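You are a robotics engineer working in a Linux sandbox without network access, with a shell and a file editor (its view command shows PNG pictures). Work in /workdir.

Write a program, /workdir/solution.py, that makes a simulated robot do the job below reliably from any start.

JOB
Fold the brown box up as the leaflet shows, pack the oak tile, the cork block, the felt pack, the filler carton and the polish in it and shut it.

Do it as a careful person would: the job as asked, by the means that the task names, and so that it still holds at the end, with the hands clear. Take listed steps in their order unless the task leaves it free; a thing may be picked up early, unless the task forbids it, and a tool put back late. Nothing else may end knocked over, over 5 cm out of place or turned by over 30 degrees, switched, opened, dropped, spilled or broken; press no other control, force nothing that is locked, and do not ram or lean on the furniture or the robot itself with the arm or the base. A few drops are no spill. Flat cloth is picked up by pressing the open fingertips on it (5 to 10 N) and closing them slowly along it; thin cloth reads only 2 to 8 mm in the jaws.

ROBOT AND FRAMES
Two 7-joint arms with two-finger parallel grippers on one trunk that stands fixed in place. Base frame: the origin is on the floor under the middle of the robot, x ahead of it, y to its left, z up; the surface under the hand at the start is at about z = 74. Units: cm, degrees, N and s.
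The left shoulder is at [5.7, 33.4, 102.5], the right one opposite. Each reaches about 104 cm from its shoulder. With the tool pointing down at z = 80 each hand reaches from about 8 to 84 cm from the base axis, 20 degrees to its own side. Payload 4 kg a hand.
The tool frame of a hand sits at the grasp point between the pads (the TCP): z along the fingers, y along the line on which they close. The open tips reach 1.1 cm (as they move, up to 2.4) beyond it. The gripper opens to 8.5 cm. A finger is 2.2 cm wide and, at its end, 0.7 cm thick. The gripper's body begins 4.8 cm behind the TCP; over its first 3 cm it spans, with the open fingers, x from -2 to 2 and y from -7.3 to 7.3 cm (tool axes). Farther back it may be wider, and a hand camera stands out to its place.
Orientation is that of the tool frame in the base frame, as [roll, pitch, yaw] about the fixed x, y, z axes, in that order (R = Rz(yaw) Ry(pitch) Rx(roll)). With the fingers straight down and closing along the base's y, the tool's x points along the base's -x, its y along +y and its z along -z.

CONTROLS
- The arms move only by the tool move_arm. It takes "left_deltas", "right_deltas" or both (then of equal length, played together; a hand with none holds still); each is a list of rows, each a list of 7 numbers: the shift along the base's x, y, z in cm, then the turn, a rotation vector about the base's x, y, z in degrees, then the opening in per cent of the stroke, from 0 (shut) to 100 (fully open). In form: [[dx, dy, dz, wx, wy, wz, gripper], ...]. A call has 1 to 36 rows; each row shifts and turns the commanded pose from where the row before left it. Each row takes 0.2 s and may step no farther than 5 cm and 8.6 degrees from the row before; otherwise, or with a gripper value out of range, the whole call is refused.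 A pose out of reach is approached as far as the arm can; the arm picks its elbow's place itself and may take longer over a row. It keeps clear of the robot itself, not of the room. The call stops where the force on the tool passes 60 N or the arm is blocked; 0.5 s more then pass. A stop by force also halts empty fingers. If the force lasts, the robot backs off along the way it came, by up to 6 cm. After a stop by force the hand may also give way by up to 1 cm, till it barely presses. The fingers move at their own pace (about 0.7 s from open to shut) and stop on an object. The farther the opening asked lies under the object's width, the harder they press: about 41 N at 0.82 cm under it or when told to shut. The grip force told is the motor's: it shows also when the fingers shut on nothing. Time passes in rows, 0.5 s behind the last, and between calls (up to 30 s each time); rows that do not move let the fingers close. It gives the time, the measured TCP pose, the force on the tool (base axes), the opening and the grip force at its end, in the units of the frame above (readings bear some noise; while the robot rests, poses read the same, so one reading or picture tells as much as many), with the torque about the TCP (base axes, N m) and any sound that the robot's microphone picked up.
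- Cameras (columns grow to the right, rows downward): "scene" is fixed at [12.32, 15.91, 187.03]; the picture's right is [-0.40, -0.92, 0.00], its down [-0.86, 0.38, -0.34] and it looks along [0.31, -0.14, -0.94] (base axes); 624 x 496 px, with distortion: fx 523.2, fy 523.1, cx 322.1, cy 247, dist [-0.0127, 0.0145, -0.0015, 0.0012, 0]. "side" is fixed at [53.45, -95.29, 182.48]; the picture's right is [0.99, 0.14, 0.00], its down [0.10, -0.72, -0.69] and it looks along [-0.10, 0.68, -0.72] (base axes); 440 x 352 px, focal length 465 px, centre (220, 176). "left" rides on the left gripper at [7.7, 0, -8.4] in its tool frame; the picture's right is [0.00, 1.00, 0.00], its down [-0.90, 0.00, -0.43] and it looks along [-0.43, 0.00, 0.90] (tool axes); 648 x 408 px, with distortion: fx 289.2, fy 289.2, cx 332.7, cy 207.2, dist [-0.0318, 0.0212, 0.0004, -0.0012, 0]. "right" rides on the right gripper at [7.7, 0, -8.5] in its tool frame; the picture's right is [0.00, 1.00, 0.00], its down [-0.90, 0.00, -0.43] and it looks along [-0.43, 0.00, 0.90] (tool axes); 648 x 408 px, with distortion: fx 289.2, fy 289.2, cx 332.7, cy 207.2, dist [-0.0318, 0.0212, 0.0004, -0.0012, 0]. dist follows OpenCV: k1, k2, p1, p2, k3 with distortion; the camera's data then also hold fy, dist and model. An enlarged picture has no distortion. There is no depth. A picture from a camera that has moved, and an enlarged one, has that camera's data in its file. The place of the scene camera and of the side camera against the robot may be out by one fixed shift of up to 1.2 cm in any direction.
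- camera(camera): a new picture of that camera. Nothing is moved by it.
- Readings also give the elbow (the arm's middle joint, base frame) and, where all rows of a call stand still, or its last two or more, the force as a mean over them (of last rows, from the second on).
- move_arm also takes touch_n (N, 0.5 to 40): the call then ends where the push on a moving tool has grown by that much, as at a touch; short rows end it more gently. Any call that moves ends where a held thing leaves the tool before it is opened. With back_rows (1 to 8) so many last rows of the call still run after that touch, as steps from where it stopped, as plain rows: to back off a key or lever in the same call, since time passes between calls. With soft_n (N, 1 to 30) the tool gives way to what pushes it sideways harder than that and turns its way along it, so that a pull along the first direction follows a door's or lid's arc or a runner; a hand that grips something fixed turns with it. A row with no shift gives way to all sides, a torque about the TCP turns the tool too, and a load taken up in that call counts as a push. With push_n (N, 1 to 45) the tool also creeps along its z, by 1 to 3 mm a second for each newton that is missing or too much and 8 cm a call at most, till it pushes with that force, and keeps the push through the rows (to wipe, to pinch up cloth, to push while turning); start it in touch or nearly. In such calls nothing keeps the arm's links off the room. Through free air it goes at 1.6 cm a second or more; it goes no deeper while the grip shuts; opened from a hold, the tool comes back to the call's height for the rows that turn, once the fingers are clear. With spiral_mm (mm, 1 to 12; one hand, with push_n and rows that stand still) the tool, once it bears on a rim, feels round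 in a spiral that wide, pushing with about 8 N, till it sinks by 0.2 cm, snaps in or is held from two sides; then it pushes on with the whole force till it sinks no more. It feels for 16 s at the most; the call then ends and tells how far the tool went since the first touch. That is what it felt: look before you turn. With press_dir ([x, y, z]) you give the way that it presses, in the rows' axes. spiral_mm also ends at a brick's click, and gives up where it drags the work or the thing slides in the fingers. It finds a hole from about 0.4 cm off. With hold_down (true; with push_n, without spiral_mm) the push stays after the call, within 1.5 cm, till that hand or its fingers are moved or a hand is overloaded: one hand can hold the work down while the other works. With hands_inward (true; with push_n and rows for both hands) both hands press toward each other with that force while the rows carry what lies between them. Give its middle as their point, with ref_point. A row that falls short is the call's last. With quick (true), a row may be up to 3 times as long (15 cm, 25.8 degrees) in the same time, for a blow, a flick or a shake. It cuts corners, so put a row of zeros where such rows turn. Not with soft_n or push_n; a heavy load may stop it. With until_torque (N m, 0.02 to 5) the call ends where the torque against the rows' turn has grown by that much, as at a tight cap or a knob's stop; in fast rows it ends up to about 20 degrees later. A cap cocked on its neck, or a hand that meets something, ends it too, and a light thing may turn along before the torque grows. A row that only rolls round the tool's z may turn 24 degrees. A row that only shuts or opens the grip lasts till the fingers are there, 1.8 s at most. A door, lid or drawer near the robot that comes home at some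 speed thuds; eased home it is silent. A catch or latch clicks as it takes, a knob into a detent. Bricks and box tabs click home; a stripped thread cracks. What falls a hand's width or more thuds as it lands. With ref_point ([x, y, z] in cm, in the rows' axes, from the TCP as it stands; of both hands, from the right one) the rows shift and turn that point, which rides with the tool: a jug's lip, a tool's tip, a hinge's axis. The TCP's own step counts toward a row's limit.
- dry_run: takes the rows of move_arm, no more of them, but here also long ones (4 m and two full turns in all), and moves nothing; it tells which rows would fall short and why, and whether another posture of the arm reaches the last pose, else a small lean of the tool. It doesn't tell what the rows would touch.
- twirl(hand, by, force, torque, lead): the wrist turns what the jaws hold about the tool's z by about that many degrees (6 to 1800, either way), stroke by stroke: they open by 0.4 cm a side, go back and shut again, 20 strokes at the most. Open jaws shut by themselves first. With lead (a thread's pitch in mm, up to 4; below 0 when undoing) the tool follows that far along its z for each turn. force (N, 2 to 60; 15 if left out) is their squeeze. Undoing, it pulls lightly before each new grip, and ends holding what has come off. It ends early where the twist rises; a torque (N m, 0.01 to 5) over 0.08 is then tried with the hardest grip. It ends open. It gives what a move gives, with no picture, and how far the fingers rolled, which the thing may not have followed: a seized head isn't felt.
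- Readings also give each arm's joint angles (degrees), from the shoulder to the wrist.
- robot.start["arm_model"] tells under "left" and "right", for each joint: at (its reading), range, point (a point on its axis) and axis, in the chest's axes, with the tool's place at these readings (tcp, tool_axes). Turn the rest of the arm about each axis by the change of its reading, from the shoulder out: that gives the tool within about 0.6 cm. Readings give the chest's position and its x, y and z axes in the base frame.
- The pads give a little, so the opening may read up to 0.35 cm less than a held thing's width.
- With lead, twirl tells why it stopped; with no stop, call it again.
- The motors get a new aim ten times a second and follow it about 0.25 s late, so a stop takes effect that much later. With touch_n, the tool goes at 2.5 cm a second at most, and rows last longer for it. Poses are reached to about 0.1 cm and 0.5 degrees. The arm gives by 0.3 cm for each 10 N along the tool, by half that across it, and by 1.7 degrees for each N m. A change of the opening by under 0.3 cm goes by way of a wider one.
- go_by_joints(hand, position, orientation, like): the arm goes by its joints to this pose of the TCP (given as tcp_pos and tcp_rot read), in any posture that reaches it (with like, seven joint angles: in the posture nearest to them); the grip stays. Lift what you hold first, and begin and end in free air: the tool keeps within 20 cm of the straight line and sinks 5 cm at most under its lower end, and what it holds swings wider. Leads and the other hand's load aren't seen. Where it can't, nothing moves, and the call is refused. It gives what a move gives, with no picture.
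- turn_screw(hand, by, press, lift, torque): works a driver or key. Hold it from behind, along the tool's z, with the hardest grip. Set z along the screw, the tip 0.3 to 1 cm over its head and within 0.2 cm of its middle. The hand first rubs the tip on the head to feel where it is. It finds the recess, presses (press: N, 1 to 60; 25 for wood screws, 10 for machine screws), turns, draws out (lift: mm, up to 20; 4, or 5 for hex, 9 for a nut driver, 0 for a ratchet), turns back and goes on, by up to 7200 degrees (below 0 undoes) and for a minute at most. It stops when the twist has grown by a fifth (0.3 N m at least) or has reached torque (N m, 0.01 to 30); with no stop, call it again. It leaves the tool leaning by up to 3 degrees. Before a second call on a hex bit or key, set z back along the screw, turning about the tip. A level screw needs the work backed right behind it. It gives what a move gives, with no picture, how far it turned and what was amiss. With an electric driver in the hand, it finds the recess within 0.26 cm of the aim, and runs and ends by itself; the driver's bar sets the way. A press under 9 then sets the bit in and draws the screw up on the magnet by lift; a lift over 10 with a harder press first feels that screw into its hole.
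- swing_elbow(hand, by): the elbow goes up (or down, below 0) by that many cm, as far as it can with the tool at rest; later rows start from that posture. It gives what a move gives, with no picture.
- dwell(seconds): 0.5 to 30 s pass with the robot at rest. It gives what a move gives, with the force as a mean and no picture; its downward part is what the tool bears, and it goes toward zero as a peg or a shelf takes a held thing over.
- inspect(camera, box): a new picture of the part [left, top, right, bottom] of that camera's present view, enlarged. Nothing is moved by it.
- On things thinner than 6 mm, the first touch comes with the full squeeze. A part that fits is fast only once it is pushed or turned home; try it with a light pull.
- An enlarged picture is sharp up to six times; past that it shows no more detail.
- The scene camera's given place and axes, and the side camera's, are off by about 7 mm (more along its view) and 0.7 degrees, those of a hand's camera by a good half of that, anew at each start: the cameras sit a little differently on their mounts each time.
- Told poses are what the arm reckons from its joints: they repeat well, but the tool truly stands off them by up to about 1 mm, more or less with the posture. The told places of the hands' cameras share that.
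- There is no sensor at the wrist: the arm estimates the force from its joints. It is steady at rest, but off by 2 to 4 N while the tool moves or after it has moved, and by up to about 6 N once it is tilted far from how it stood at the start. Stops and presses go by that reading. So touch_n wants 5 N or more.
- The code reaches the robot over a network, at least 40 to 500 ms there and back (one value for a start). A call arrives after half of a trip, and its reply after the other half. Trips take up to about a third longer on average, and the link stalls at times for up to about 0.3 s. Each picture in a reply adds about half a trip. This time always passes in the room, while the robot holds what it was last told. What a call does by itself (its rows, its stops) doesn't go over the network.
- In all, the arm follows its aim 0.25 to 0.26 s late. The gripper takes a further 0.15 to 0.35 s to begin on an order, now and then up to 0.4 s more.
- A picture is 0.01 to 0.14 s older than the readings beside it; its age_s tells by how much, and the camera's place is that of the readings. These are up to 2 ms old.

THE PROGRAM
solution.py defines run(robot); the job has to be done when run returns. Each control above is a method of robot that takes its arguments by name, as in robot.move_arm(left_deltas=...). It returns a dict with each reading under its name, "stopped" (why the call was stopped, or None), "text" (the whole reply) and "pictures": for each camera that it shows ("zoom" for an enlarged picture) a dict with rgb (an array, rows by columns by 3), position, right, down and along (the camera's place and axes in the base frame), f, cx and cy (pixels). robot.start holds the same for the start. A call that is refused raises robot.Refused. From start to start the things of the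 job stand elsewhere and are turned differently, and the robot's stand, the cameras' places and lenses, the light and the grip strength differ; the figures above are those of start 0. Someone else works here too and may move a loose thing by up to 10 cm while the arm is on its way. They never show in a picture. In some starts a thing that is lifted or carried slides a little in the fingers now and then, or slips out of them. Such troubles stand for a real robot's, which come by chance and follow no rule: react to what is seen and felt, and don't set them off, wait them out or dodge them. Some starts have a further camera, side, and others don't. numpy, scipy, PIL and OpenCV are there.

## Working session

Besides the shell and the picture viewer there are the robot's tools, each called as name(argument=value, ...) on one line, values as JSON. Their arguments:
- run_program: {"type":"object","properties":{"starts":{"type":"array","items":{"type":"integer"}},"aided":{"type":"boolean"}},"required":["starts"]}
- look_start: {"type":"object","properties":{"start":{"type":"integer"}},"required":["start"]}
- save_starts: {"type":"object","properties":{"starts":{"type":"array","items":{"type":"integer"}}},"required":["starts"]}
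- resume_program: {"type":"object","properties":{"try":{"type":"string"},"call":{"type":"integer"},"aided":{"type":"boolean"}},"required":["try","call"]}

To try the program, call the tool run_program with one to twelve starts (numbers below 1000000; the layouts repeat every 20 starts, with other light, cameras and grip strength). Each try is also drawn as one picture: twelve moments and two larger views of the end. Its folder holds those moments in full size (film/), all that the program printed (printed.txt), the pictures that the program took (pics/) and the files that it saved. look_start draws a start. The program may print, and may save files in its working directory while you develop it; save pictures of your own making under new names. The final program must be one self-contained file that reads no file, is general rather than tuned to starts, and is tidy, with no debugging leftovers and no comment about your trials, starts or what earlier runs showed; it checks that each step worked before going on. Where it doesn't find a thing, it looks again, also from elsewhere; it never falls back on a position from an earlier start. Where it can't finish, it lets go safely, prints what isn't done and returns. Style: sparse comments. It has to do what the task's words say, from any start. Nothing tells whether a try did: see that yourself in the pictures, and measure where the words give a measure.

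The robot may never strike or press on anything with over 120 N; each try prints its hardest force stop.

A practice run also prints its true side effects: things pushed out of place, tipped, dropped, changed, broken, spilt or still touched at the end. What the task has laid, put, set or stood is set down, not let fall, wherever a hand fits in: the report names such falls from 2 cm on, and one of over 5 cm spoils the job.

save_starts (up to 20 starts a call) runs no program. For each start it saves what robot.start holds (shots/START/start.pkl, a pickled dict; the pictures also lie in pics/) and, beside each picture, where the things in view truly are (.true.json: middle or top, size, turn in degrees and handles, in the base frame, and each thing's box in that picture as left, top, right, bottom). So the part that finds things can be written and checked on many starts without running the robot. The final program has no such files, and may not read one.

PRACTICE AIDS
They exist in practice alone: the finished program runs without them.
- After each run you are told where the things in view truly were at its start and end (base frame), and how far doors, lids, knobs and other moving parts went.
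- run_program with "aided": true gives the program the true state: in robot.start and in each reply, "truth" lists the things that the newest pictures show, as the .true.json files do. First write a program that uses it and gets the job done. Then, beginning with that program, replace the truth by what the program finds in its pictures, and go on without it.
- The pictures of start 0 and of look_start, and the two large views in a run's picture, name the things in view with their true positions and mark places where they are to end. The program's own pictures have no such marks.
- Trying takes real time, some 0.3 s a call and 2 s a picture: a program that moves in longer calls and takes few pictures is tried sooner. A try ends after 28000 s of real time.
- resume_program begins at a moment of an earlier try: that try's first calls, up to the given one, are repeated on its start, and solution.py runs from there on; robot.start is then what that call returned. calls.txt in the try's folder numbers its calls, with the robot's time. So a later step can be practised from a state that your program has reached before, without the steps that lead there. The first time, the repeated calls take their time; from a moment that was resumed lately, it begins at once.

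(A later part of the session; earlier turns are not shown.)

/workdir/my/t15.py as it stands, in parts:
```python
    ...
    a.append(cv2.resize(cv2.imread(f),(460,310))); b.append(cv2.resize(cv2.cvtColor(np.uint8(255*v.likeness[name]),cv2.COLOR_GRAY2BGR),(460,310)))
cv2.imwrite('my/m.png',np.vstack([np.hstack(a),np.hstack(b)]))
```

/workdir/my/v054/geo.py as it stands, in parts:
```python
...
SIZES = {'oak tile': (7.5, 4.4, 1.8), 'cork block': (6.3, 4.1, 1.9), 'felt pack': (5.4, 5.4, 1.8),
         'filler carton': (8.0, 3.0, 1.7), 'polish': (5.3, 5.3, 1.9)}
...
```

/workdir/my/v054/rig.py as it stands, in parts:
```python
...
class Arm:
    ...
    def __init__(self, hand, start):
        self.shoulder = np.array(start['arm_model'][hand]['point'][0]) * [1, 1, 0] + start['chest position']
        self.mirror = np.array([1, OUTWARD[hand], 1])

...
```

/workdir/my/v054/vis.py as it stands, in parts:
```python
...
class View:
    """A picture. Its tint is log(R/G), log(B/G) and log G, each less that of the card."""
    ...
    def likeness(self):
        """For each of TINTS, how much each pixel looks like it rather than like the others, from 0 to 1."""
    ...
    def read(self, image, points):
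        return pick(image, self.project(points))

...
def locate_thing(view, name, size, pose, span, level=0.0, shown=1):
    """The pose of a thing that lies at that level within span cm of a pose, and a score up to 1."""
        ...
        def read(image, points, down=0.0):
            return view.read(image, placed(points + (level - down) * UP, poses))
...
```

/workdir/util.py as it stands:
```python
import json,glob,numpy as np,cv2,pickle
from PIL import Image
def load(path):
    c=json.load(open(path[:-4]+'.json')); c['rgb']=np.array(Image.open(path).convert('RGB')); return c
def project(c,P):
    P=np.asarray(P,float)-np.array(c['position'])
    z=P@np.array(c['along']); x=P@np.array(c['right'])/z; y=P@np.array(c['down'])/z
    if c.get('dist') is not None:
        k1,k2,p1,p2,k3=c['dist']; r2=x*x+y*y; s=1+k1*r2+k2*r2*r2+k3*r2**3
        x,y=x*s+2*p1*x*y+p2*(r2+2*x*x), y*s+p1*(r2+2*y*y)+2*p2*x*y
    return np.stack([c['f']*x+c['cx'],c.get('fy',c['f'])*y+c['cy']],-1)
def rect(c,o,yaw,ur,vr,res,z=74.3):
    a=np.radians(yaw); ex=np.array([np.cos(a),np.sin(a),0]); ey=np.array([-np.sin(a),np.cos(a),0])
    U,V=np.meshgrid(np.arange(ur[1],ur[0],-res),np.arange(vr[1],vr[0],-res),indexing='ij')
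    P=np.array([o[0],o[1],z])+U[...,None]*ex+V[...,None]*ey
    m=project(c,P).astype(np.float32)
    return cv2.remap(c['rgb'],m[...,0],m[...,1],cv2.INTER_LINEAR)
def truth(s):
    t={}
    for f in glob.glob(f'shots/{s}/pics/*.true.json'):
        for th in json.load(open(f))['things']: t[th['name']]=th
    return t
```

run_program(starts=[60,61,62,63,64,65,66,67,68,69])

```text
start 60: the program ran to its end; ended at 636 s after 379 calls; force stops 0; side effects: none; picture: runs/055_start60/film.png
truly, at the start (base frame, cm): brown box middle [49.1, 3.0, 74.1], turned -19.0 degrees; oak tile middle [72.7, 48.7, 74.9], turned 90.0 degrees; brown box inside top [49.2, 3.2, 74.3], turned -19.0 degrees; cork block middle [42.5, 42.2, 74.9], turned 64.0 degrees; felt pack middle [41.7, -38.6, 74.9], turned -134.0 degrees; filler carton middle [40.6, -24.7, 74.8], turned -48.0 degrees; polish middle [30.2, -24.5, 74.9], turned 159.0 degrees; brown box left lid wing middle [46.5, 31.4, 74.1], turned to 0.0 degrees (shut 90.0, open 0.0); brown box left back ear middle [41.4, 19.4, 74.1], turned to 0.0 degrees (shut 90.0, open 0.0); brown box lid middle [57.4, 27.4, 74.1], turned to 0.0 degrees (shut 90.0, open 0.0); brown box back wall middle [53.4, 15.4, 74.1], turned to -0.0 degrees (shut 90.0, open 0.0); brown box inner wall middle [43.1, -14.6, 74.1], turned to 0.0 degrees (shut 90.0, open 0.0); brown box right front ear middle [56.8, -13.6, 74.1], turned to -0.0 degrees (shut 90.0, open 0.0); brown box wall top middle [44.0, -12.1, 74.1], turned to 0.0 degrees (shut 90.0, open 0.0); brown box front wall middle [44.9, -9.4, 74.1], turned to -0.0 degrees (shut 90.0, open 0.0); brown box lid flap middle [61.4, 38.9, 74.1], turned to 0.0 degrees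 (shut 90.0, open 0.0)
truly, at the end (base frame, cm): brown box wall top middle [45.2, -6.8, 79.0], turned to 94.0 degrees (shut 90.0, open 0.0); brown box lid flap middle [45.5, -6.1, 76.8], turned to 86.6 degrees (shut 90.0, open 0.0); brown box front wall middle [45.1, -7.2, 76.6], turned to 89.4 degrees (shut 90.0, open 0.0); brown box inner wall middle [45.3, -6.5, 76.6], turned to 85.1 degrees (shut 90.0, open 0.0); brown box lid middle [48.8, 3.6, 78.9], turned to 93.1 degrees (shut 90.0, open 0.0); brown box right lid wing middle [57.8, 0.2, 77.0], turned to 92.0 degrees (shut 90.0, open 0.0); brown box right side middle [58.1, -0.4, 76.6], turned to 90.4 degrees (shut 90.0, open 0.0); brown box back wall middle [52.1, 13.1, 76.6], turned to 87.5 degrees (shut 90.0, open 0.0); brown box left lid wing middle [39.6, 6.4, 77.0], turned to 93.0 degrees (shut 90.0, open 0.0); brown box left side middle [39.0, 6.2, 76.6], turned to 91.1 degrees (shut 90.0, open 0.0); leaflet middle [79.0, -4.9, 87.3], turned -102.0 degrees
truly, parts that move: brown box left lid wing turns from 90 (shut) to 0 (open) degrees: 0 at the start, 0 to 158.3 on the way, 93 at the end; brown box left back ear turns from 90 (shut) to 0 (open) degrees: 0 at the start, -76.4 to 164.7 on the way, 89.5 at the end; brown box lid turns from 90 (shut) to 0 (open) degrees: 0 at the start, -1.7 to 93.1 on the way, 93.1 at the end; brown box back wall turns from 90 (shut) to 0 (open) degrees: -0 at the start, -0.2 to 90.6 on the way, 87.5 at the end; brown box inner wall turns from 90 (shut) to 0 (open) degrees: 0 at the start, -1.6 to 108.3 on the way, 85.1 at the end; brown box right front ear turns from 90 (shut) to 0 (open) degrees: -0 at the start, -77.7 to 164.6 on the way, 89.6 at the end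; brown box wall top turns from 90 (shut) to 0 (open) degrees: 0 at the start, 0 to 98.5 on the way, 94 at the end; brown box front wall turns from 90 (shut) to 0 (open) degrees: -0 at the start, -0 to 90.8 on the way, 89.4 at the end
The box is folded, packed and shut.

start 61: the program ran to its end; ended at 746 s after 381 calls; force stops 0; side effects: none; picture: runs/055_start61/film.png
truly, at the start (base frame, cm): brown box middle [55.3, -22.0, 74.1], turned -7.0 degrees; oak tile middle [73.5, 34.9, 74.9], turned 96.0 degrees; brown box inside top [55.4, -21.8, 74.3], turned -7.0 degrees; cork block middle [58.6, 29.9, 74.9], turned -173.0 degrees; felt pack middle [56.9, -53.2, 74.9], turned -126.0 degrees; filler carton middle [65.6, -56.8, 74.8], turned 85.0 degrees; polish middle [44.9, -49.2, 74.9], turned -78.0 degrees; brown box left lid wing middle [46.8, 5.3, 74.1], turned to 0.0 degrees (shut 90.0, open 0.0); brown box left back ear middle [44.4, -7.5, 74.1], turned to 0.0 degrees (shut 90.0, open 0.0); brown box inner wall middle [53.1, -40.5, 74.1], turned to 0.0 degrees (shut 90.0, open 0.0); brown box wall top middle [53.5, -37.8, 74.1], turned to 0.0 degrees (shut 90.0, open 0.0); brown box left front ear middle [41.3, -33.7, 74.1], turned to -0.0 degrees (shut 90.0, open 0.0); brown box front wall middle [53.8, -35.0, 74.1], turned to -0.0 degrees (shut 90.0, open 0.0); brown box lid middle [58.4, 3.5, 74.1], turned to 0.0 degrees (shut 90.0, open 0.0); brown box back wall middle [56.9, -9.0, 74.1], turned to -0.0 degrees (shut 90.0, open 0.0); brown box lid flap middle [59.8, 15.6, 74.1], turned to 0.0 degrees (shut 90.0, open 0.0)
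truly, at the end (base frame, cm): brown box wall top middle [52.9, -32.8, 79.1], turned to 89.7 degrees (shut 90.0, open 0.0); brown box lid flap middle [53.1, -32.0, 76.7], turned to 86.3 degrees (shut 90.0, open 0.0); brown box inner wall middle [53.0, -32.4, 76.6], turned to 89.5 degrees (shut 90.0, open 0.0); brown box front wall middle [52.9, -33.1, 76.6], turned to 89.4 degrees (shut 90.0, open 0.0); brown box lid middle [54.5, -21.9, 78.9], turned to 93.4 degrees (shut 90.0, open 0.0); brown box back wall middle [56.0, -11.9, 76.6], turned to 87.5 degrees (shut 90.0, open 0.0); brown box left lid wing middle [45.0, -20.8, 77.0], turned to 92.5 degrees (shut 90.0, open 0.0); brown box right lid wing middle [64.0, -23.6, 77.0], turned to 91.6 degrees (shut 90.0, open 0.0); brown box left side middle [44.4, -21.1, 76.6], turned to 90.4 degrees (shut 90.0, open 0.0); brown box right side middle [64.5, -24.0, 76.6], turned to 90.2 degrees (shut 90.0, open 0.0); leaflet middle [89.4, -21.2, 87.3], turned -96.0 degrees
truly, parts that move: brown box left lid wing turns from 90 (shut) to 0 (open) degrees: 0 at the start, 0 to 156.9 on the way, 92.5 at the end; brown box left back ear turns from 90 (shut) to 0 (open) degrees: 0 at the start, -73 to 163.7 on the way, 89.5 at the end; brown box inner wall turns from 90 (shut) to 0 (open) degrees: 0 at the start, -1 to 104 on the way, 89.5 at the end; brown box wall top turns from 90 (shut) to 0 (open) degrees: 0 at the start, 0 to 98.3 on the way, 89.7 at the end; brown box left front ear turns from 90 (shut) to 0 (open) degrees: -0 at the start, -73.1 to 165.3 on the way, 89.6 at the end; brown box front wall turns from 90 (shut) to 0 (open) degrees: -0 at the start, -0 to 90.8 on the way, 89.4 at the end; brown box lid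 turns from 90 (shut) to 0 (open) degrees: 0 at the start, -1.6 to 93.4 on the way, 93.4 at the end; brown box back wall turns from 90 (shut) to 0 (open) degrees: -0 at the start, -0.2 to 90.6 on the way, 87.5 at the end
The box is folded, packed and shut.

start 62: the program ran to its end; ended at 656 s after 373 calls; force stops 0; side effects: none; picture: runs/055_start62/film.png
truly, at the start (base frame, cm): brown box middle [47.2, -24.2, 74.1], turned -13.0 degrees; oak tile middle [43.1, 25.7, 74.9], turned 97.0 degrees; brown box inside top [47.2, -24.0, 74.3], turned -13.0 degrees; cork block middle [51.6, 34.6, 74.9], turned -77.0 degrees; felt pack middle [44.3, -56.7, 74.9], turned -112.0 degrees; filler carton middle [55.6, -54.3, 74.8], turned -169.0 degrees; polish middle [31.0, -56.1, 74.9], turned 108.0 degrees; brown box left back ear middle [37.8, -8.6, 74.1], turned to 0.0 degrees (shut 90.0, open 0.0); brown box left lid wing middle [41.6, 3.8, 74.1], turned to 0.0 degrees (shut 90.0, open 0.0); brown box lid middle [52.9, 0.9, 74.1], turned to 0.0 degrees (shut 90.0, open 0.0); brown box back wall middle [50.1, -11.4, 74.1], turned to -0.0 degrees (shut 90.0, open 0.0); brown box left side middle [34.9, -21.3, 74.1], turned to 0.0 degrees (shut 90.0, open 0.0); brown box inner wall middle [43.0, -42.3, 74.1], turned to 0.0 degrees (shut 90.0, open 0.0); brown box wall top middle [43.6, -39.7, 74.1], turned to 0.0 degrees (shut 90.0, open 0.0); brown box front wall middle [44.2, -37.0, 74.1], turned to -0.0 degrees (shut 90.0, open 0.0); brown box lid flap middle [55.6, 12.8, 74.1], turned to 0.0 degrees (shut 90.0, open 0.0)
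truly, at the end (base frame, cm): brown box middle [46.8, -24.1, 74.1], turned -14.0 degrees; brown box wall top middle [44.4, -34.1, 79.0], turned to 94.0 degrees (shut 90.0, open 0.0); brown box lid flap middle [44.6, -33.3, 76.7], turned to 86.3 degrees (shut 90.0, open 0.0); brown box front wall middle [44.3, -34.5, 76.6], turned to 89.4 degrees (shut 90.0, open 0.0); brown box inner wall middle [44.5, -33.8, 76.6], turned to 85.1 degrees (shut 90.0, open 0.0); brown box lid middle [47.0, -23.4, 78.9], turned to 93.4 degrees (shut 90.0, open 0.0); brown box back wall middle [49.4, -13.6, 76.6], turned to 87.5 degrees (shut 90.0, open 0.0); brown box left lid wing middle [37.5, -21.4, 76.9], turned to 91.3 degrees (shut 90.0, open 0.0); brown box right lid wing middle [56.3, -25.9, 76.9], turned to 92.6 degrees (shut 90.0, open 0.0); brown box left side middle [37.0, -21.7, 76.6], turned to 90.0 degrees (shut 90.0, open 0.0); brown box right side middle [56.7, -26.4, 76.6], turned to 90.3 degrees (shut 90.0, open 0.0); leaflet middle [79.4, -28.6, 87.3], turned -102.0 degrees
truly, parts that move: brown box left back ear turns from 90 (shut) to 0 (open) degrees: 0 at the start, -74 to 164.8 on the way, 89.4 at the end; brown box left lid wing turns from 90 (shut) to 0 (open) degrees: 0 at the start, 0 to 155.4 on the way, 91.3 at the end; brown box lid turns from 90 (shut) to 0 (open) degrees: 0 at the start, -1.6 to 93.4 on the way, 93.4 at the end; brown box back wall turns from 90 (shut) to 0 (open) degrees: -0 at the start, -0.2 to 90.6 on the way, 87.5 at the end; brown box left side turns from 90 (shut) to 0 (open) degrees: 0 at the start, 0 to 159.5 on the way, 90 at the end; brown box inner wall turns from 90 (shut) to 0 (open) degrees: 0 at the start, -1.6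 to 109.1 on the way, 85.1 at the end; brown box wall top turns from 90 (shut) to 0 (open) degrees: 0 at the start, 0 to 98.3 on the way, 94 at the end; brown box front wall turns from 90 (shut) to 0 (open) degrees: -0 at the start, -0 to 90.7 on the way, 89.4 at the end
The box is folded, packed and shut.

start 63: the program ran to its end; ended at 654 s after 386 calls; force stops 0; side effects: none; picture: runs/055_start63/film.png
truly, at the start (base frame, cm): brown box middle [47.6, -5.7, 74.1], turned -17.0 degrees; oak tile middle [75.3, 39.3, 74.9], turned 30.0 degrees; brown box inside top [47.7, -5.6, 74.3], turned -17.0 degrees; cork block middle [42.1, 40.5, 74.9], turned 159.0 degrees; felt pack middle [36.0, -44.4, 74.9], turned 15.0 degrees; filler carton middle [54.7, -41.6, 74.8], turned -138.0 degrees; polish middle [34.1, -32.1, 74.9], turned -92.0 degrees; brown box lid middle [55.3, 18.8, 74.1], turned to 0.0 degrees (shut 90.0, open 0.0); brown box back wall middle [51.6, 6.8, 74.1], turned to -0.0 degrees (shut 90.0, open 0.0); brown box left lid wing middle [44.3, 22.6, 74.1], turned to 0.0 degrees (shut 90.0, open 0.0); brown box left back ear middle [39.5, 10.5, 74.1], turned to 0.0 degrees (shut 90.0, open 0.0); brown box right lid wing middle [66.5, 15.6, 74.1], turned to 0.0 degrees (shut 90.0, open 0.0); brown box right back ear middle [63.6, 3.0, 74.1], turned to 0.0 degrees (shut 90.0, open 0.0); brown box lid flap middle [59.0, 30.4, 74.1], turned to 0.0 degrees (shut 90.0, open 0.0); brown box inner wall middle [42.0, -23.5, 74.1], turned to 0.0 degrees (shut 90.0, open 0.0); brown box wall top middle [42.9, -20.9, 74.1], turned to 0.0 degrees (shut 90.0, open 0.0)
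truly, at the end (base frame, cm): brown box wall top middle [44.1, -15.9, 79.0], turned to 94.0 degrees (shut 90.0, open 0.0); brown box lid flap middle [44.4, -15.1, 76.8], turned to 86.5 degrees (shut 90.0, open 0.0); brown box front wall middle [44.0, -16.2, 76.6], turned to 89.4 degrees (shut 90.0, open 0.0); brown box inner wall middle [44.2, -15.6, 76.6], turned to 85.1 degrees (shut 90.0, open 0.0); brown box lid middle [47.4, -5.4, 78.9], turned to 93.2 degrees (shut 90.0, open 0.0); brown box back wall middle [50.4, 4.2, 76.6], turned to 87.5 degrees (shut 90.0, open 0.0); brown box left lid wing middle [38.1, -2.8, 77.0], turned to 90.9 degrees (shut 90.0, open 0.0); brown box right lid wing middle [56.5, -8.6, 77.0], turned to 93.0 degrees (shut 90.0, open 0.0); brown box left side middle [37.5, -3.0, 76.6], turned to 90.4 degrees (shut 90.0, open 0.0); brown box right side middle [56.9, -9.1, 76.6], turned to 90.3 degrees (shut 90.0, open 0.0); leaflet middle [79.2, -10.8, 87.3], turned -103.0 degrees
truly, parts that move: brown box lid turns from 90 (shut) to 0 (open) degrees: 0 at the start, -1.6 to 93.2 on the way, 93.2 at the end; brown box back wall turns from 90 (shut) to 0 (open) degrees: -0 at the start, -0.2 to 90.6 on the way, 87.5 at the end; brown box left lid wing turns from 90 (shut) to 0 (open) degrees: 0 at the start, 0 to 154.6 on the way, 90.9 at the end; brown box left back ear turns from 90 (shut) to 0 (open) degrees: 0 at the start, -75.5 to 165.2 on the way, 89.5 at the end; brown box right lid wing turns from 90 (shut) to 0 (open) degrees: 0 at the start, 0 to 158.5 on the way, 93 at the end; brown box right back ear turns from 90 (shut) to 0 (open) degrees: 0 at the start, -76.2 to 161.7 on the way, 89.4 at the end; brown box lid flap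 turns from 90 (shut) to 0 (open) degrees: 0 at the start, 0 to 106.5 on the way, 86.5 at the end; brown box inner wall turns from 90 (shut) to 0 (open) degrees: 0 at the start, -0.6 to 109.2 on the way, 85.1 at the end
The box is folded, packed and shut.

start 64: the program ran to its end; ended at 846 s after 478 calls; force stops 0; side effects: none; picture: runs/055_start64/film.png
truly, at the start (base frame, cm): brown box middle [55.8, -6.0, 74.1], turned -26.0 degrees; oak tile middle [43.6, 18.3, 74.9], turned 84.0 degrees; brown box inside top [55.9, -5.9, 74.3], turned -26.0 degrees; cork block middle [53.4, 37.4, 74.9], turned 115.0 degrees; felt pack middle [45.6, -49.2, 74.9], turned -32.0 degrees; filler carton middle [54.7, -48.2, 74.8], turned -94.0 degrees; polish middle [43.9, -38.6, 74.9], turned 126.0 degrees; brown box left back ear middle [50.2, 11.2, 74.1], turned to 0.0 degrees (shut 90.0, open 0.0); brown box back wall middle [61.6, 5.8, 74.1], turned to -0.0 degrees (shut 90.0, open 0.0); brown box left side middle [44.5, -0.5, 74.1], turned to 0.0 degrees (shut 90.0, open 0.0); brown box left lid wing middle [56.8, 22.5, 74.1], turned to 0.0 degrees (shut 90.0, open 0.0); brown box lid middle [67.1, 17.1, 74.1], turned to 0.0 degrees (shut 90.0, open 0.0); brown box right back ear middle [72.9, 0.2, 74.1], turned to 0.0 degrees (shut 90.0, open 0.0); brown box right lid wing middle [77.7, 12.3, 74.1], turned to 0.0 degrees (shut 90.0, open 0.0); brown box right side middle [67.2, -11.6, 74.1], turned to 0.0 degrees (shut 90.0, open 0.0); brown box right front ear middle [61.3, -23.5, 74.1], turned to -0.0 degrees (shut 90.0, open 0.0)
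truly, at the end (base frame, cm): brown box middle [55.7, -6.3, 74.1], turned -26.0 degrees; oak tile middle [53.7, -0.8, 75.2], turned -115.0 degrees; brown box inside top [55.8, -6.2, 74.3], turned -26.0 degrees; cork block middle [54.2, -9.5, 75.2], turned -116.0 degrees; felt pack middle [48.9, -6.8, 75.2], turned -115.0 degrees; filler carton middle [61.6, -3.9, 75.1], turned 154.0 degrees; polish middle [39.4, -19.6, 74.9], turned -129.0 degrees; brown box lid flap middle [70.3, 24.2, 87.8], turned to 33.7 degrees (shut 90.0, open 0.0); brown box left lid wing middle [57.1, 18.9, 83.2], turned to 92.0 degrees (shut 90.0, open 0.0); brown box lid middle [66.0, 15.3, 81.3], turned to -1.8 degrees (shut 90.0, open 0.0); brown box wall top middle [51.2, -15.6, 79.0], turned to 93.9 degrees (shut 90.0, open 0.0); brown box front wall middle [51.1, -15.9, 76.6], turned to 89.4 degrees (shut 90.0, open 0.0); brown box inner wall middle [51.4, -15.3, 76.6], turned to 85.3 degrees (shut 90.0, open 0.0); brown box right lid wing middle [74.4, 10.6, 83.2], turned to 93.0 degrees (shut 90.0, open 0.0); brown box left back ear middle [53.4, 6.0, 76.6], turned to 93.4 degrees (shut 90.0, open 0.0); brown box back wall middle [61.2, 5.2, 75.4], turned to 29.5 degrees (shut 90.0, open 0.0)
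truly, parts that move: brown box left back ear turns from 90 (shut) to 0 (open) degrees: 0 at the start, -75.9 to 165 on the way, 93.4 at the end; brown box back wall turns from 90 (shut) to 0 (open) degrees: -0 at the start, -0.2 to 90.6 on the way, 29.5 at the end; brown box left side turns from 90 (shut) to 0 (open) degrees: 0 at the start, 0 to 160.1 on the way, 90.1 at the end; brown box left lid wing turns from 90 (shut) to 0 (open) degrees: 0 at the start, 0 to 155.6 on the way, 92 at the end; brown box lid turns from 90 (shut) to 0 (open) degrees: 0 at the start, -1.8 to 0.2 on the way, -1.8 at the end; brown box right back ear turns from 90 (shut) to 0 (open) degrees: 0 at the start, -75.9 to 157.5 on the way, 89.2 at the end; brown box right lid wing turns from 90 (shut) to 0 (open) degrees: 0 at the start, 0 to 157.4 on the way, 93 at the end; brown box right side turns from 90 (shut) to 0 (open) degrees: 0 at the start, 0 to 160.1 on the way, 90 at the end
Could not pack the filler carton: it has slipped from the fingers
Could not pack the polish: it has slipped from the fingers
Could not pack the polish: it is not to be seen
Could not pack the polish: it is no longer there
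Could not pack the polish: it is not to be seen
Could not pack the polish: it is not to be seen
Not done: pack the polish, check the packing, shut the lid

start 65: the program ran to its end; ended at 715 s after 377 calls; force stops 0; side effects: none; picture: runs/055_start65/film.png
truly, at the start (base frame, cm): brown box middle [40.1, -16.7, 74.1], turned -19.0 degrees; oak tile middle [71.5, 20.8, 74.9], turned 163.0 degrees; brown box inside top [40.2, -16.6, 74.3], turned -19.0 degrees; cork block middle [42.8, 38.4, 74.9], turned 48.0 degrees; felt pack middle [43.6, -49.9, 74.9], turned 147.0 degrees; filler carton middle [53.1, -53.1, 74.8], turned 173.0 degrees; polish middle [27.5, -43.5, 74.9], turned -50.0 degrees; brown box lid middle [48.4, 7.6, 74.1], turned to 0.0 degrees (shut 90.0, open 0.0); brown box back wall middle [44.4, -4.3, 74.1], turned to -0.0 degrees (shut 90.0, open 0.0); brown box left lid wing middle [37.5, 11.7, 74.1], turned to 0.0 degrees (shut 90.0, open 0.0); brown box right lid wing middle [59.5, 4.2, 74.1], turned to 0.0 degrees (shut 90.0, open 0.0); brown box left back ear middle [32.4, -0.3, 74.1], turned to 0.0 degrees (shut 90.0, open 0.0); brown box lid flap middle [52.3, 19.1, 74.1], turned to 0.0 degrees (shut 90.0, open 0.0); brown box right back ear middle [56.3, -8.4, 74.1], turned to 0.0 degrees (shut 90.0, open 0.0); brown box right front ear middle [47.8, -33.3, 74.1], turned to -0.0 degrees (shut 90.0, open 0.0); brown box left side middle [28.2, -12.7, 74.1], turned to 0.0 degrees (shut 90.0, open 0.0)
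truly, at the end (base frame, cm): brown box wall top middle [36.5, -26.6, 79.0], turned to 93.9 degrees (shut 90.0, open 0.0); brown box lid flap middle [36.7, -25.8, 76.8], turned to 86.4 degrees (shut 90.0, open 0.0); brown box front wall middle [36.4, -26.9, 76.6], turned to 89.4 degrees (shut 90.0, open 0.0); brown box inner wall middle [36.6, -26.3, 76.6], turned to 85.3 degrees (shut 90.0, open 0.0); brown box lid middle [40.1, -16.2, 78.9], turned to 93.2 degrees (shut 90.0, open 0.0); brown box right lid wing middle [49.1, -19.6, 77.0], turned to 93.4 degrees (shut 90.0, open 0.0); brown box right side middle [49.4, -20.1, 76.6], turned to 90.5 degrees (shut 90.0, open 0.0); brown box back wall middle [43.4, -6.7, 76.6], turned to 87.5 degrees (shut 90.0, open 0.0); brown box left lid wing middle [30.9, -13.3, 77.0], turned to 92.8 degrees (shut 90.0, open 0.0); brown box left side middle [30.3, -13.5, 76.6], turned to 90.5 degrees (shut 90.0, open 0.0); leaflet middle [74.4, -22.2, 87.3], turned -98.0 degrees
truly, parts that move: brown box lid turns from 90 (shut) to 0 (open) degrees: 0 at the start, -1.6 to 93.2 on the way, 93.2 at the end; brown box back wall turns from 90 (shut) to 0 (open) degrees: -0 at the start, -0.2 to 90.6 on the way, 87.5 at the end; brown box left lid wing turns from 90 (shut) to 0 (open) degrees: 0 at the start, 0 to 157.5 on the way, 92.8 at the end; brown box right lid wing turns from 90 (shut) to 0 (open) degrees: 0 at the start, 0 to 158.9 on the way, 93.4 at the end; brown box left back ear turns from 90 (shut) to 0 (open) degrees: 0 at the start, -74.7 to 162.5 on the way, 89.5 at the end; brown box lid flap turns from 90 (shut) to 0 (open) degrees: 0 at the start, 0 to 109.5 on the way, 86.4 at the end; brown box right back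 ear turns from 90 (shut) to 0 (open) degrees: 0 at the start, -76.4 to 162.6 on the way, 92.3 at the end; brown box right front ear turns from 90 (shut) to 0 (open) degrees: -0 at the start, -76.5 to 165.8 on the way, 89.6 at the end
The box is folded, packed and shut.

start 66: the program ran to its end; ended at 705 s after 418 calls; force stops 0; side effects: none; picture: runs/055_start66/film.png
truly, at the start (base frame, cm): brown box middle [56.0, 3.6, 74.1], turned -7.0 degrees; oak tile middle [70.5, 50.8, 74.9], turned 162.0 degrees; brown box inside top [56.0, 3.8, 74.3], turned -7.0 degrees; cork block middle [50.4, 53.1, 74.9], turned 1.0 degrees; felt pack middle [41.2, -23.9, 74.9], turned -175.0 degrees; filler carton middle [61.7, -33.3, 74.8], turned -79.0 degrees; polish middle [43.1, -35.5, 74.9], turned -130.0 degrees; brown box left back ear middle [45.2, 18.2, 74.1], turned to 0.0 degrees (shut 90.0, open 0.0); brown box back wall middle [57.7, 16.7, 74.1], turned to -0.0 degrees (shut 90.0, open 0.0); brown box inner wall middle [53.7, -14.9, 74.1], turned to 0.0 degrees (shut 90.0, open 0.0); brown box left lid wing middle [47.8, 31.0, 74.1], turned to 0.0 degrees (shut 90.0, open 0.0); brown box lid middle [59.3, 29.2, 74.1], turned to 0.0 degrees (shut 90.0, open 0.0); brown box wall top middle [54.0, -12.1, 74.1], turned to 0.0 degrees (shut 90.0, open 0.0); brown box left side middle [43.5, 5.2, 74.1], turned to 0.0 degrees (shut 90.0, open 0.0); brown box front wall middle [54.4, -9.4, 74.1], turned to -0.0 degrees (shut 90.0, open 0.0); brown box left front ear middle [41.8, -7.9, 74.1], turned to -0.0 degrees (shut 90.0, open 0.0)
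truly, at the end (base frame, cm): brown box inside top [55.7, 3.7, 74.3], turned -8.0 degrees; brown box wall top middle [54.3, -6.8, 79.0], turned to 91.8 degrees (shut 90.0, open 0.0); brown box lid flap middle [54.4, -5.9, 76.7], turned to 86.3 degrees (shut 90.0, open 0.0); brown box inner wall middle [54.4, -6.4, 76.6], turned to 87.4 degrees (shut 90.0, open 0.0); brown box front wall middle [54.3, -7.1, 76.6], turned to 89.4 degrees (shut 90.0, open 0.0); brown box lid middle [55.8, 4.2, 78.9], turned to 93.3 degrees (shut 90.0, open 0.0); brown box back wall middle [57.2, 14.2, 76.6], turned to 87.5 degrees (shut 90.0, open 0.0); brown box left lid wing middle [46.2, 5.2, 77.0], turned to 90.9 degrees (shut 90.0, open 0.0); brown box right lid wing middle [65.3, 2.6, 77.0], turned to 93.0 degrees (shut 90.0, open 0.0); brown box left side middle [45.7, 4.9, 76.6], turned to 90.5 degrees (shut 90.0, open 0.0); brown box right side middle [65.8, 2.1, 76.6], turned to 90.2 degrees (shut 90.0, open 0.0); leaflet middle [84.4, -1.2, 87.3], turned -96.0 degrees
truly, parts that move: brown box left back ear turns from 90 (shut) to 0 (open) degrees: 0 at the start, -76.2 to 163.6 on the way, 89.5 at the end; brown box back wall turns from 90 (shut) to 0 (open) degrees: -0 at the start, -0.2 to 90.6 on the way, 87.5 at the end; brown box inner wall turns from 90 (shut) to 0 (open) degrees: 0 at the start, -1.6 to 109.3 on the way, 87.4 at the end; brown box left lid wing turns from 90 (shut) to 0 (open) degrees: 0 at the start, 0 to 154.7 on the way, 90.9 at the end; brown box lid turns from 90 (shut) to 0 (open) degrees: 0 at the start, -1.6 to 93.3 on the way, 93.3 at the end; brown box wall top turns from 90 (shut) to 0 (open) degrees: 0 at the start, 0 to 98.4 on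 the way, 91.8 at the end; brown box left side turns from 90 (shut) to 0 (open) degrees: 0 at the start, 0 to 160.2 on the way, 90.5 at the end; brown box front wall turns from 90 (shut) to 0 (open) degrees: -0 at the start, -0 to 90.8 on the way, 89.4 at the end
Could not raise the front wall: the front wall is bent by only 0 degrees
The box is folded, packed and shut.

start 67: the program ran to its end; ended at 705 s after 389 calls; force stops 0; side effects: none; picture: runs/055_start67/film.png
truly, at the start (base frame, cm): brown box middle [42.2, 1.1, 74.1], turned 11.0 degrees; oak tile middle [40.7, 58.7, 74.9], turned -40.0 degrees; brown box inside top [42.1, 1.3, 74.3], turned 11.0 degrees; cork block middle [36.5, 48.5, 74.9], turned -25.0 degrees; felt pack middle [36.1, -34.7, 74.9], turned 145.0 degrees; filler carton middle [50.4, -32.4, 74.8], turned 16.0 degrees; polish middle [26.5, -22.9, 74.9], turned 68.0 degrees; brown box right lid wing middle [48.4, 28.9, 74.1], turned to 0.0 degrees (shut 90.0, open 0.0); brown box right back ear middle [51.9, 16.4, 74.1], turned to 0.0 degrees (shut 90.0, open 0.0); brown box lid middle [37.1, 26.3, 74.1], turned to 0.0 degrees (shut 90.0, open 0.0); brown box back wall middle [39.6, 14.0, 74.1], turned to -0.0 degrees (shut 90.0, open 0.0); brown box inner wall middle [45.8, -17.2, 74.1], turned to 0.0 degrees (shut 90.0, open 0.0); brown box wall top middle [45.3, -14.5, 74.1], turned to -0.0 degrees (shut 90.0, open 0.0); brown box front wall middle [44.7, -11.8, 74.1], turned to -0.0 degrees (shut 90.0, open 0.0); brown box right front ear middle [57.1, -9.4, 74.1], turned to -0.0 degrees (shut 90.0, open 0.0); brown box lid flap middle [34.7, 38.2, 74.1], turned to 0.0 degrees (shut 90.0,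 open 0.0)
truly, at the end (base frame, cm): brown box inside top [41.8, 0.4, 74.3], turned 11.0 degrees; brown box wall top middle [43.8, -10.0, 79.1], turned to 89.2 degrees (shut 90.0, open 0.0); brown box inner wall middle [43.7, -9.6, 76.7], turned to 90.0 degrees (shut 90.0, open 0.0); brown box lid flap middle [43.6, -9.1, 76.6], turned to 86.1 degrees (shut 90.0, open 0.0); brown box front wall middle [43.8, -10.3, 76.6], turned to 89.4 degrees (shut 90.0, open 0.0); brown box lid middle [41.7, 0.9, 78.8], turned to 93.7 degrees (shut 90.0, open 0.0); brown box back wall middle [39.7, 10.8, 76.6], turned to 87.5 degrees (shut 90.0, open 0.0); brown box left lid wing middle [32.3, -1.2, 76.9], turned to 92.4 degrees (shut 90.0, open 0.0); brown box right lid wing middle [51.1, 2.4, 76.9], turned to 93.3 degrees (shut 90.0, open 0.0); brown box left side middle [31.8, -1.8, 76.6], turned to 90.5 degrees (shut 90.0, open 0.0); brown box right side middle [51.7, 2.2, 76.6], turned to 90.3 degrees (shut 90.0, open 0.0); leaflet middle [74.3, 0.0, 87.3], turned -95.0 degrees
truly, parts that move: brown box right lid wing turns from 90 (shut) to 0 (open) degrees: 0 at the start, 0 to 158.4 on the way, 93.3 at the end; brown box right back ear turns from 90 (shut) to 0 (open) degrees: 0 at the start, -76.2 to 161.9 on the way, 89.5 at the end; brown box lid turns from 90 (shut) to 0 (open) degrees: 0 at the start, -1.6 to 93.7 on the way, 93.7 at the end; brown box back wall turns from 90 (shut) to 0 (open) degrees: -0 at the start, -0.2 to 90.6 on the way, 87.5 at the end; brown box inner wall turns from 90 (shut) to 0 (open) degrees: 0 at the start, -0.8 to 108.4 on the way, 90 at the end; brown box wall top turns from 90 (shut) to 0 (open) degrees: -0 at the start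, -0 to 98 on the way, 89.2 at the end; brown box front wall turns from 90 (shut) to 0 (open) degrees: -0 at the start, -0 to 90.8 on the way, 89.4 at the end; brown box right front ear turns from 90 (shut) to 0 (open) degrees: -0 at the start, -76.3 to 163.9 on the way, 89.6 at the end
The box is folded, packed and shut.

start 68: the program ran to its end; ended at 826 s after 386 calls; force stops 0; side effects: none; picture: runs/055_start68/film.png
truly, at the start (base frame, cm): brown box middle [48.7, -6.7, 74.1], turned -21.0 degrees; oak tile middle [40.8, 34.7, 74.9], turned -125.0 degrees; brown box inside top [48.8, -6.5, 74.3], turned -21.0 degrees; cork block middle [61.7, 44.0, 74.9], turned 39.0 degrees; felt pack middle [48.3, -37.4, 74.9], turned 89.0 degrees; filler carton middle [60.5, -35.5, 74.8], turned 6.0 degrees; polish middle [56.9, -48.4, 74.9], turned 11.0 degrees; brown box lid middle [58.1, 17.3, 74.1], turned to 0.0 degrees (shut 90.0, open 0.0); brown box left lid wing middle [47.4, 21.9, 74.1], turned to 0.0 degrees (shut 90.0, open 0.0); brown box back wall middle [53.5, 5.6, 74.1], turned to -0.0 degrees (shut 90.0, open 0.0); brown box left back ear middle [41.8, 10.1, 74.1], turned to 0.0 degrees (shut 90.0, open 0.0); brown box lid flap middle [62.6, 28.6, 74.1], turned to 0.0 degrees (shut 90.0, open 0.0); brown box right lid wing middle [69.1, 13.4, 74.1], turned to 0.0 degrees (shut 90.0, open 0.0); brown box right back ear middle [65.2, 0.9, 74.1], turned to 0.0 degrees (shut 90.0, open 0.0); brown box inner wall middle [41.9, -24.0, 74.1], turned to 0.0 degrees (shut 90.0, open 0.0); brown box left side middle [37.0, -2.0, 74.1], turned to 0.0 degrees (shut 90.0, open 0.0)
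truly, at the end (base frame, cm): brown box inside top [48.7, -6.7, 74.3], turned -22.0 degrees; brown box wall top middle [44.9, -16.5, 79.0], turned to 93.9 degrees (shut 90.0, open 0.0); brown box lid flap middle [45.2, -15.7, 76.7], turned to 86.2 degrees (shut 90.0, open 0.0); brown box front wall middle [44.8, -16.8, 76.6], turned to 89.4 degrees (shut 90.0, open 0.0); brown box inner wall middle [45.0, -16.1, 76.6], turned to 85.2 degrees (shut 90.0, open 0.0); brown box lid middle [48.9, -6.2, 78.9], turned to 93.5 degrees (shut 90.0, open 0.0); brown box back wall middle [52.6, 3.1, 76.6], turned to 87.5 degrees (shut 90.0, open 0.0); brown box right lid wing middle [57.7, -10.0, 76.9], turned to 93.6 degrees (shut 90.0, open 0.0); brown box left lid wing middle [39.9, -3.0, 76.9], turned to 92.7 degrees (shut 90.0, open 0.0); brown box left side middle [39.3, -3.2, 76.6], turned to 90.4 degrees (shut 90.0, open 0.0); brown box right side middle [58.1, -10.6, 76.6], turned to 90.4 degrees (shut 90.0, open 0.0); leaflet middle [79.4, -11.2, 87.3], turned -96.0 degrees
truly, parts that move: brown box lid turns from 90 (shut) to 0 (open) degrees: 0 at the start, -1.6 to 93.5 on the way, 93.5 at the end; brown box left lid wing turns from 90 (shut) to 0 (open) degrees: 0 at the start, 0 to 157.3 on the way, 92.7 at the end; brown box back wall turns from 90 (shut) to 0 (open) degrees: -0 at the start, -0.2 to 90.7 on the way, 87.5 at the end; brown box left back ear turns from 90 (shut) to 0 (open) degrees: 0 at the start, -74.9 to 165.5 on the way, 89.5 at the end; brown box lid flap turns from 90 (shut) to 0 (open) degrees: 0 at the start, 0 to 105.7 on the way, 86.2 at the end; brown box right lid wing turns from 90 (shut) to 0 (open) degrees: 0 at the start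, 0 to 159.1 on the way, 93.6 at the end; brown box right back ear turns from 90 (shut) to 0 (open) degrees: 0 at the start, -76.1 to 162.1 on the way, 89.5 at the end; brown box inner wall turns from 90 (shut) to 0 (open) degrees: 0 at the start, -0.7 to 109.2 on the way, 85.2 at the end
The box is folded, packed and shut.

start 69: the program ran to its end; ended at 669 s after 378 calls; force stops 0; side effects: none; picture: runs/055_start69/film.png
truly, at the start (base frame, cm): brown box middle [50.8, -6.3, 74.1], turned -15.0 degrees; oak tile middle [49.2, 44.8, 74.9], turned 105.0 degrees; brown box inside top [50.8, -6.1, 74.3], turned -15.0 degrees; cork block middle [58.2, 55.1, 74.9], turned -29.0 degrees; felt pack middle [67.5, -40.9, 74.9], turned -120.0 degrees; filler carton middle [63.6, -29.2, 74.8], turned -16.0 degrees; polish middle [42.4, -35.0, 74.9], turned 153.0 degrees; brown box left lid wing middle [46.4, 21.9, 74.1], turned to 0.0 degrees (shut 90.0, open 0.0); brown box lid middle [57.5, 18.5, 74.1], turned to 0.0 degrees (shut 90.0, open 0.0); brown box lid flap middle [60.7, 30.2, 74.1], turned to 0.0 degrees (shut 90.0, open 0.0); brown box left back ear middle [42.1, 9.6, 74.1], turned to 0.0 degrees (shut 90.0, open 0.0); brown box back wall middle [54.2, 6.4, 74.1], turned to -0.0 degrees (shut 90.0, open 0.0); brown box front wall middle [47.3, -19.0, 74.1], turned to -0.0 degrees (shut 90.0, open 0.0); brown box wall top middle [46.6, -21.7, 74.1], turned to 0.0 degrees (shut 90.0, open 0.0); brown box inner wall middle [45.9, -24.3, 74.1], turned to 0.0 degrees (shut 90.0, open 0.0); brown box right front ear middle [59.4, -22.4, 74.1], turned to -0.0 degrees (shut 90.0, open 0.0)
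truly, at the end (base frame, cm): brown box inside top [50.8, -6.2, 74.3], turned -15.0 degrees; brown box wall top middle [48.1, -16.4, 79.0], turned to 93.8 degrees (shut 90.0, open 0.0); brown box lid flap middle [48.4, -15.6, 76.8], turned to 86.4 degrees (shut 90.0, open 0.0); brown box front wall middle [48.1, -16.7, 76.6], turned to 89.4 degrees (shut 90.0, open 0.0); brown box inner wall middle [48.2, -16.0, 76.6], turned to 85.3 degrees (shut 90.0, open 0.0); brown box lid middle [51.0, -5.7, 78.9], turned to 93.3 degrees (shut 90.0, open 0.0); brown box right lid wing middle [60.2, -8.4, 77.0], turned to 92.9 degrees (shut 90.0, open 0.0); brown box right side middle [60.6, -8.9, 76.6], turned to 90.6 degrees (shut 90.0, open 0.0); brown box back wall middle [53.5, 4.1, 76.6], turned to 87.5 degrees (shut 90.0, open 0.0); brown box left lid wing middle [41.6, -3.5, 77.0], turned to 92.4 degrees (shut 90.0, open 0.0); brown box left side middle [41.0, -3.8, 76.6], turned to 90.9 degrees (shut 90.0, open 0.0); leaflet middle [84.9, -3.7, 87.3], turned -98.0 degrees
truly, parts that move: brown box left lid wing turns from 90 (shut) to 0 (open) degrees: 0 at the start, 0 to 157.2 on the way, 92.4 at the end; brown box lid turns from 90 (shut) to 0 (open) degrees: 0 at the start, -1.6 to 93.3 on the way, 93.3 at the end; brown box lid flap turns from 90 (shut) to 0 (open) degrees: 0 at the start, 0 to 106.3 on the way, 86.4 at the end; brown box left back ear turns from 90 (shut) to 0 (open) degrees: 0 at the start, -76 to 164.6 on the way, 89.5 at the end; brown box back wall turns from 90 (shut) to 0 (open) degrees: -0 at the start, -0.2 to 90.6 on the way, 87.5 at the end; brown box front wall turns from 90 (shut) to 0 (open) degrees: -0 at the start, -0 to 90.9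 on the way, 89.4 at the end; brown box wall top turns from 90 (shut) to 0 (open) degrees: 0 at the start, 0 to 98.5 on the way, 93.8 at the end; brown box inner wall turns from 90 (shut) to 0 (open) degrees: 0 at the start, -1.6 to 110 on the way, 85.3 at the end
The box is folded, packed and shut.
```

```bash
cd /workdir; ls runs/055_start64/pics/*.png | wc -l; ls runs/055_start64/pics/*.png | tail -4; cat my/off.py; cat > my/t18.py <<'E'
# t18.py run x y z last count: crops round a base-frame point in the last pictures
import sys,glob,json,numpy as np,cv2
run=sys.argv[1]; p=np.array(list(map(float,sys.argv[2:5]))); tiles=[]
for f in sorted(glob.glob(f'runs/{run}/pics/*.png'))[-int(sys.argv[5]):]:
    j=json.load(open(f[:-4]+'.json')); im=cv2.imread(f)
    s=(p-j['position'])@np.array([j['right'],j['down'],j['along']]).T
    if s[2]<1: continue
    u,v=s[:2]/s[2]*j['f']+[j['cx'],j['cy']]; r=8*j['f']/s[2]
    if not(0<u<im.shape[1] and 0<v<im.shape[0]): continue
    t=cv2.warpAffine(im,np.array([[90/r,0,90-u*90/r],[0,90/r,90-v*90/r]]),(180,180),flags=cv2.INTER_CUBIC)
    cv2.putText(t,f.split('/')[-1][:-4],(2,12),0,0.4,(0,0,255)); tiles.append(t)
tiles=tiles[-int(sys.argv[6]):]; tiles+= [0*tiles[0]]*(-len(tiles)%6)
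cv2.imwrite('my/m.png',np.vstack([np.hstack(tiles[i:i+6]) for i in range(0,len(tiles),6)]))
E
python3 my/t18.py 055_start64 39.4 -19.6 75.5 16 12
```

```text
248
runs/055_start64/pics/500_scene.png
runs/055_start64/pics/501_right.png
runs/055_start64/pics/502_left.png
runs/055_start64/pics/503_side.png
import sys,glob; sys.path.insert(0,'.')
exec(open('geo.py').read()+open('vis.py').read())
from util import load,pickle
import looks
def panel(n): return n[10:].replace('left', 'near').replace('right', 'far').replace('lid wing', 'wing').replace('lid flap', 'flap').replace('side wall', 'side')
def all_looks(run):
    d=sorted(glob.glob(f'runs/{run}*'))[-1]
    return {n:(pickle.loads(s),pickle.loads(t)) for n,s,t in pickle.load(open(d+'/looks.pkl','rb'))}
def views(run,n,S): return [View(f.split('_')[-1][:-4],load(f),S['offsets']) for f in looks.look(run,n)][-len(S['offsets']):]
def tbends(T): return {panel(n):x['now'] for n,x in T.items() if 'now' in x}
def tpose(T): b=T['brown box']; return np.array(b['centre'][:2]+[b['yaw']])
def stepcalls(run):
    d=sorted(glob.glob(f'runs/{run}*'))[-1]
    return {int(l.split()[1]):int(l.split('#')[1].split()[0]) for l in open(d+'/log.txt') if l.startswith('==')}
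```

View /workdir/my/m.png

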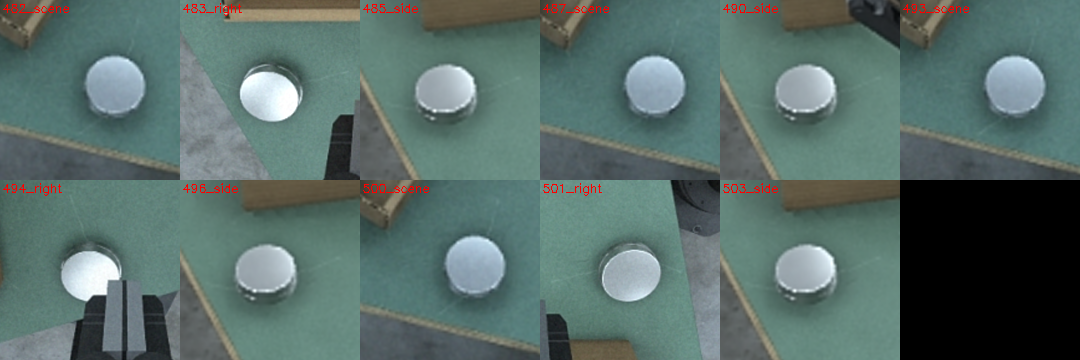

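```bash
cd /workdir && cat util.py | head -30; cat > my/t19.py <<'E'
exec(open('my/off.py').read())
fs=sorted(glob.glob('runs/055_start64/pics/*.png'))
off={c:np.zeros(6) for c in('scene','side','left','right')}
for f in fs[-64:]:
    v=View(f.split('_')[-1][:-4],load(f),off); p=np.array([[39.4,-19.6,75.9]])+np.array([[0,0,0],[1,0,0],[-1,0,0],[0,1,0],[0,-1,0]])
    t=v.read(v.tint,p)
    if np.all(t==0): continue
    pose,s=locate_thing(v,'polish',SIZES['polish'],np.array([39.4,-19.6,0]),2)
    print(f[-13:-4],np.median(t,0).round(2),'card',v.card_tint.round(2)[2],round(s,2),{k:round(float(v.read(l,p).mean()),2) for k,l in v.likeness.items() if v.read(l,p).mean()>.1})
E
python3 my/t19.py | awk 'NR%2==0 || /right/' | head -34
```

```text
import json,glob,numpy as np,cv2,pickle
from PIL import Image
def load(path):
    c=json.load(open(path[:-4]+'.json')); c['rgb']=np.array(Image.open(path).convert('RGB')); return c
def project(c,P):
    P=np.asarray(P,float)-np.array(c['position'])
    z=P@np.array(c['along']); x=P@np.array(c['right'])/z; y=P@np.array(c['down'])/z
    if c.get('dist') is not None:
        k1,k2,p1,p2,k3=c['dist']; r2=x*x+y*y; s=1+k1*r2+k2*r2*r2+k3*r2**3
        x,y=x*s+2*p1*x*y+p2*(r2+2*x*x), y*s+p1*(r2+2*y*y)+2*p2*x*y
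    return np.stack([c['f']*x+c['cx'],c.get('fy',c['f'])*y+c['cy']],-1)
def rect(c,o,yaw,ur,vr,res,z=74.3):
    a=np.radians(yaw); ex=np.array([np.cos(a),np.sin(a),0]); ey=np.array([-np.sin(a),np.cos(a),0])
    U,V=np.meshgrid(np.arange(ur[1],ur[0],-res),np.arange(vr[1],vr[0],-res),indexing='ij')
    P=np.array([o[0],o[1],z])+U[...,None]*ex+V[...,None]*ey
    m=project(c,P).astype(np.float32)
    return cv2.remap(c['rgb'],m[...,0],m[...,1],cv2.INTER_LINEAR)
def truth(s):
    t={}
    for f in glob.glob(f'shots/{s}/pics/*.true.json'):
        for th in json.load(open(f))['things']: t[th['name']]=th
    return t
409_right [0. 0. 0.] card 5.13 0.18 {'grey': 0.4}
415_scene [-0.33  0.14  0.08] card 5.0 0.0 {'felt pack': 0.52, 'table': 0.72}
416_right [-0.07  0.19  0.37] card 5.19 0.41 {'polish': 0.76, 'grey': 0.34}
/418_side [-0.15  0.24  0.08] card 5.13 0.01 {'grey': 1.0}
422_right [-0.13  0.23  0.35] card 5.11 0.28 {'polish': 0.29, 'grey': 0.85}
427_scene [-0.33  0.13  0.01] card 5.06 0.0 {'felt pack': 0.48, 'table': 0.74}
428_right [-0.14  0.24  0.36] card 5.08 0.24 {'polish': 0.12, 'grey': 0.97}
/430_side [-0.15  0.24  0.07] card 5.13 0.01 {'grey': 1.0}
436_right [-0.12  0.19  0.36] card 5.18 0.57 {'polish': 0.67, 'grey': 0.5}
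440_scene [-0.36  0.16 -0.7 ] card 5.02 0.0 {'felt pack': 0.2, 'table': 0.66}
441_right [-0.15  0.24  0.24] card 5.12 0.3 {'grey': 1.0}
/443_side [-0.15  0.24  0.05] card 5.12 0.0 {'grey': 1.0}
447_right [-0.15  0.24  0.2 ] card 5.12 0.26 {'grey': 1.0}
451_scene [-0.34  0.13  0.05] card 5.02 0.0 {'felt pack': 0.5, 'table': 0.74}
452_right [-0.13  0.21  0.39] card 5.15 0.49 {'polish': 0.47, 'grey': 0.7}
/454_side [-0.15  0.24  0.11] card 5.13 0.01 {'grey': 1.0}
457_right [0. 0. 0.] card 5.18 0.22 {'grey': 0.4}
463_scene [-0.33  0.14  0.07] card 5.0 0.0 {'felt pack': 0.49, 'table': 0.75}
464_right [-0.07  0.19  0.32] card 5.24 0.47 {'polish': 0.9, 'grey': 0.19}
/466_side [-0.15  0.24  0.08] card 5.13 0.01 {'grey': 1.0}
470_right [-0.14  0.24  0.17] card 5.13 0.14 {'grey': 1.0}
475_scene [-0.34  0.13  0.07] card 5.02 0.0 {'felt pack': 0.55, 'table': 0.71}
476_right [-0.14  0.24  0.16] card 5.13 0.13 {'grey': 1.0}
/478_side [-0.15  0.24  0.1 ] card 5.12 0.01 {'grey': 1.0}
483_right [-0.13  0.23  0.4 ] card 5.11 0.37 {'polish': 0.13, 'grey': 0.99}
487_scene [-0.33  0.15  0.12] card 4.97 0.0 {'felt pack': 0.54, 'table': 0.7}
488_right [0. 0. 0.] card 5.22 0.25 {'grey': 0.4}
/490_side [-0.15  0.24  0.08] card 5.12 0.01 {'grey': 1.0}
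494_right [-0.11  0.21  0.43] card 5.11 0.24 {'polish': 0.51, 'grey': 0.73}
500_scene [-0.33  0.15  0.09] card 5.0 0.0 {'felt pack': 0.54, 'table': 0.71}
501_right [-0.14  0.24 -0.01] card 5.21 0.01 {'grey': 1.0}
/503_side [-0.15  0.24  0.12] card 5.13 0.01 {'grey': 1.0}
```

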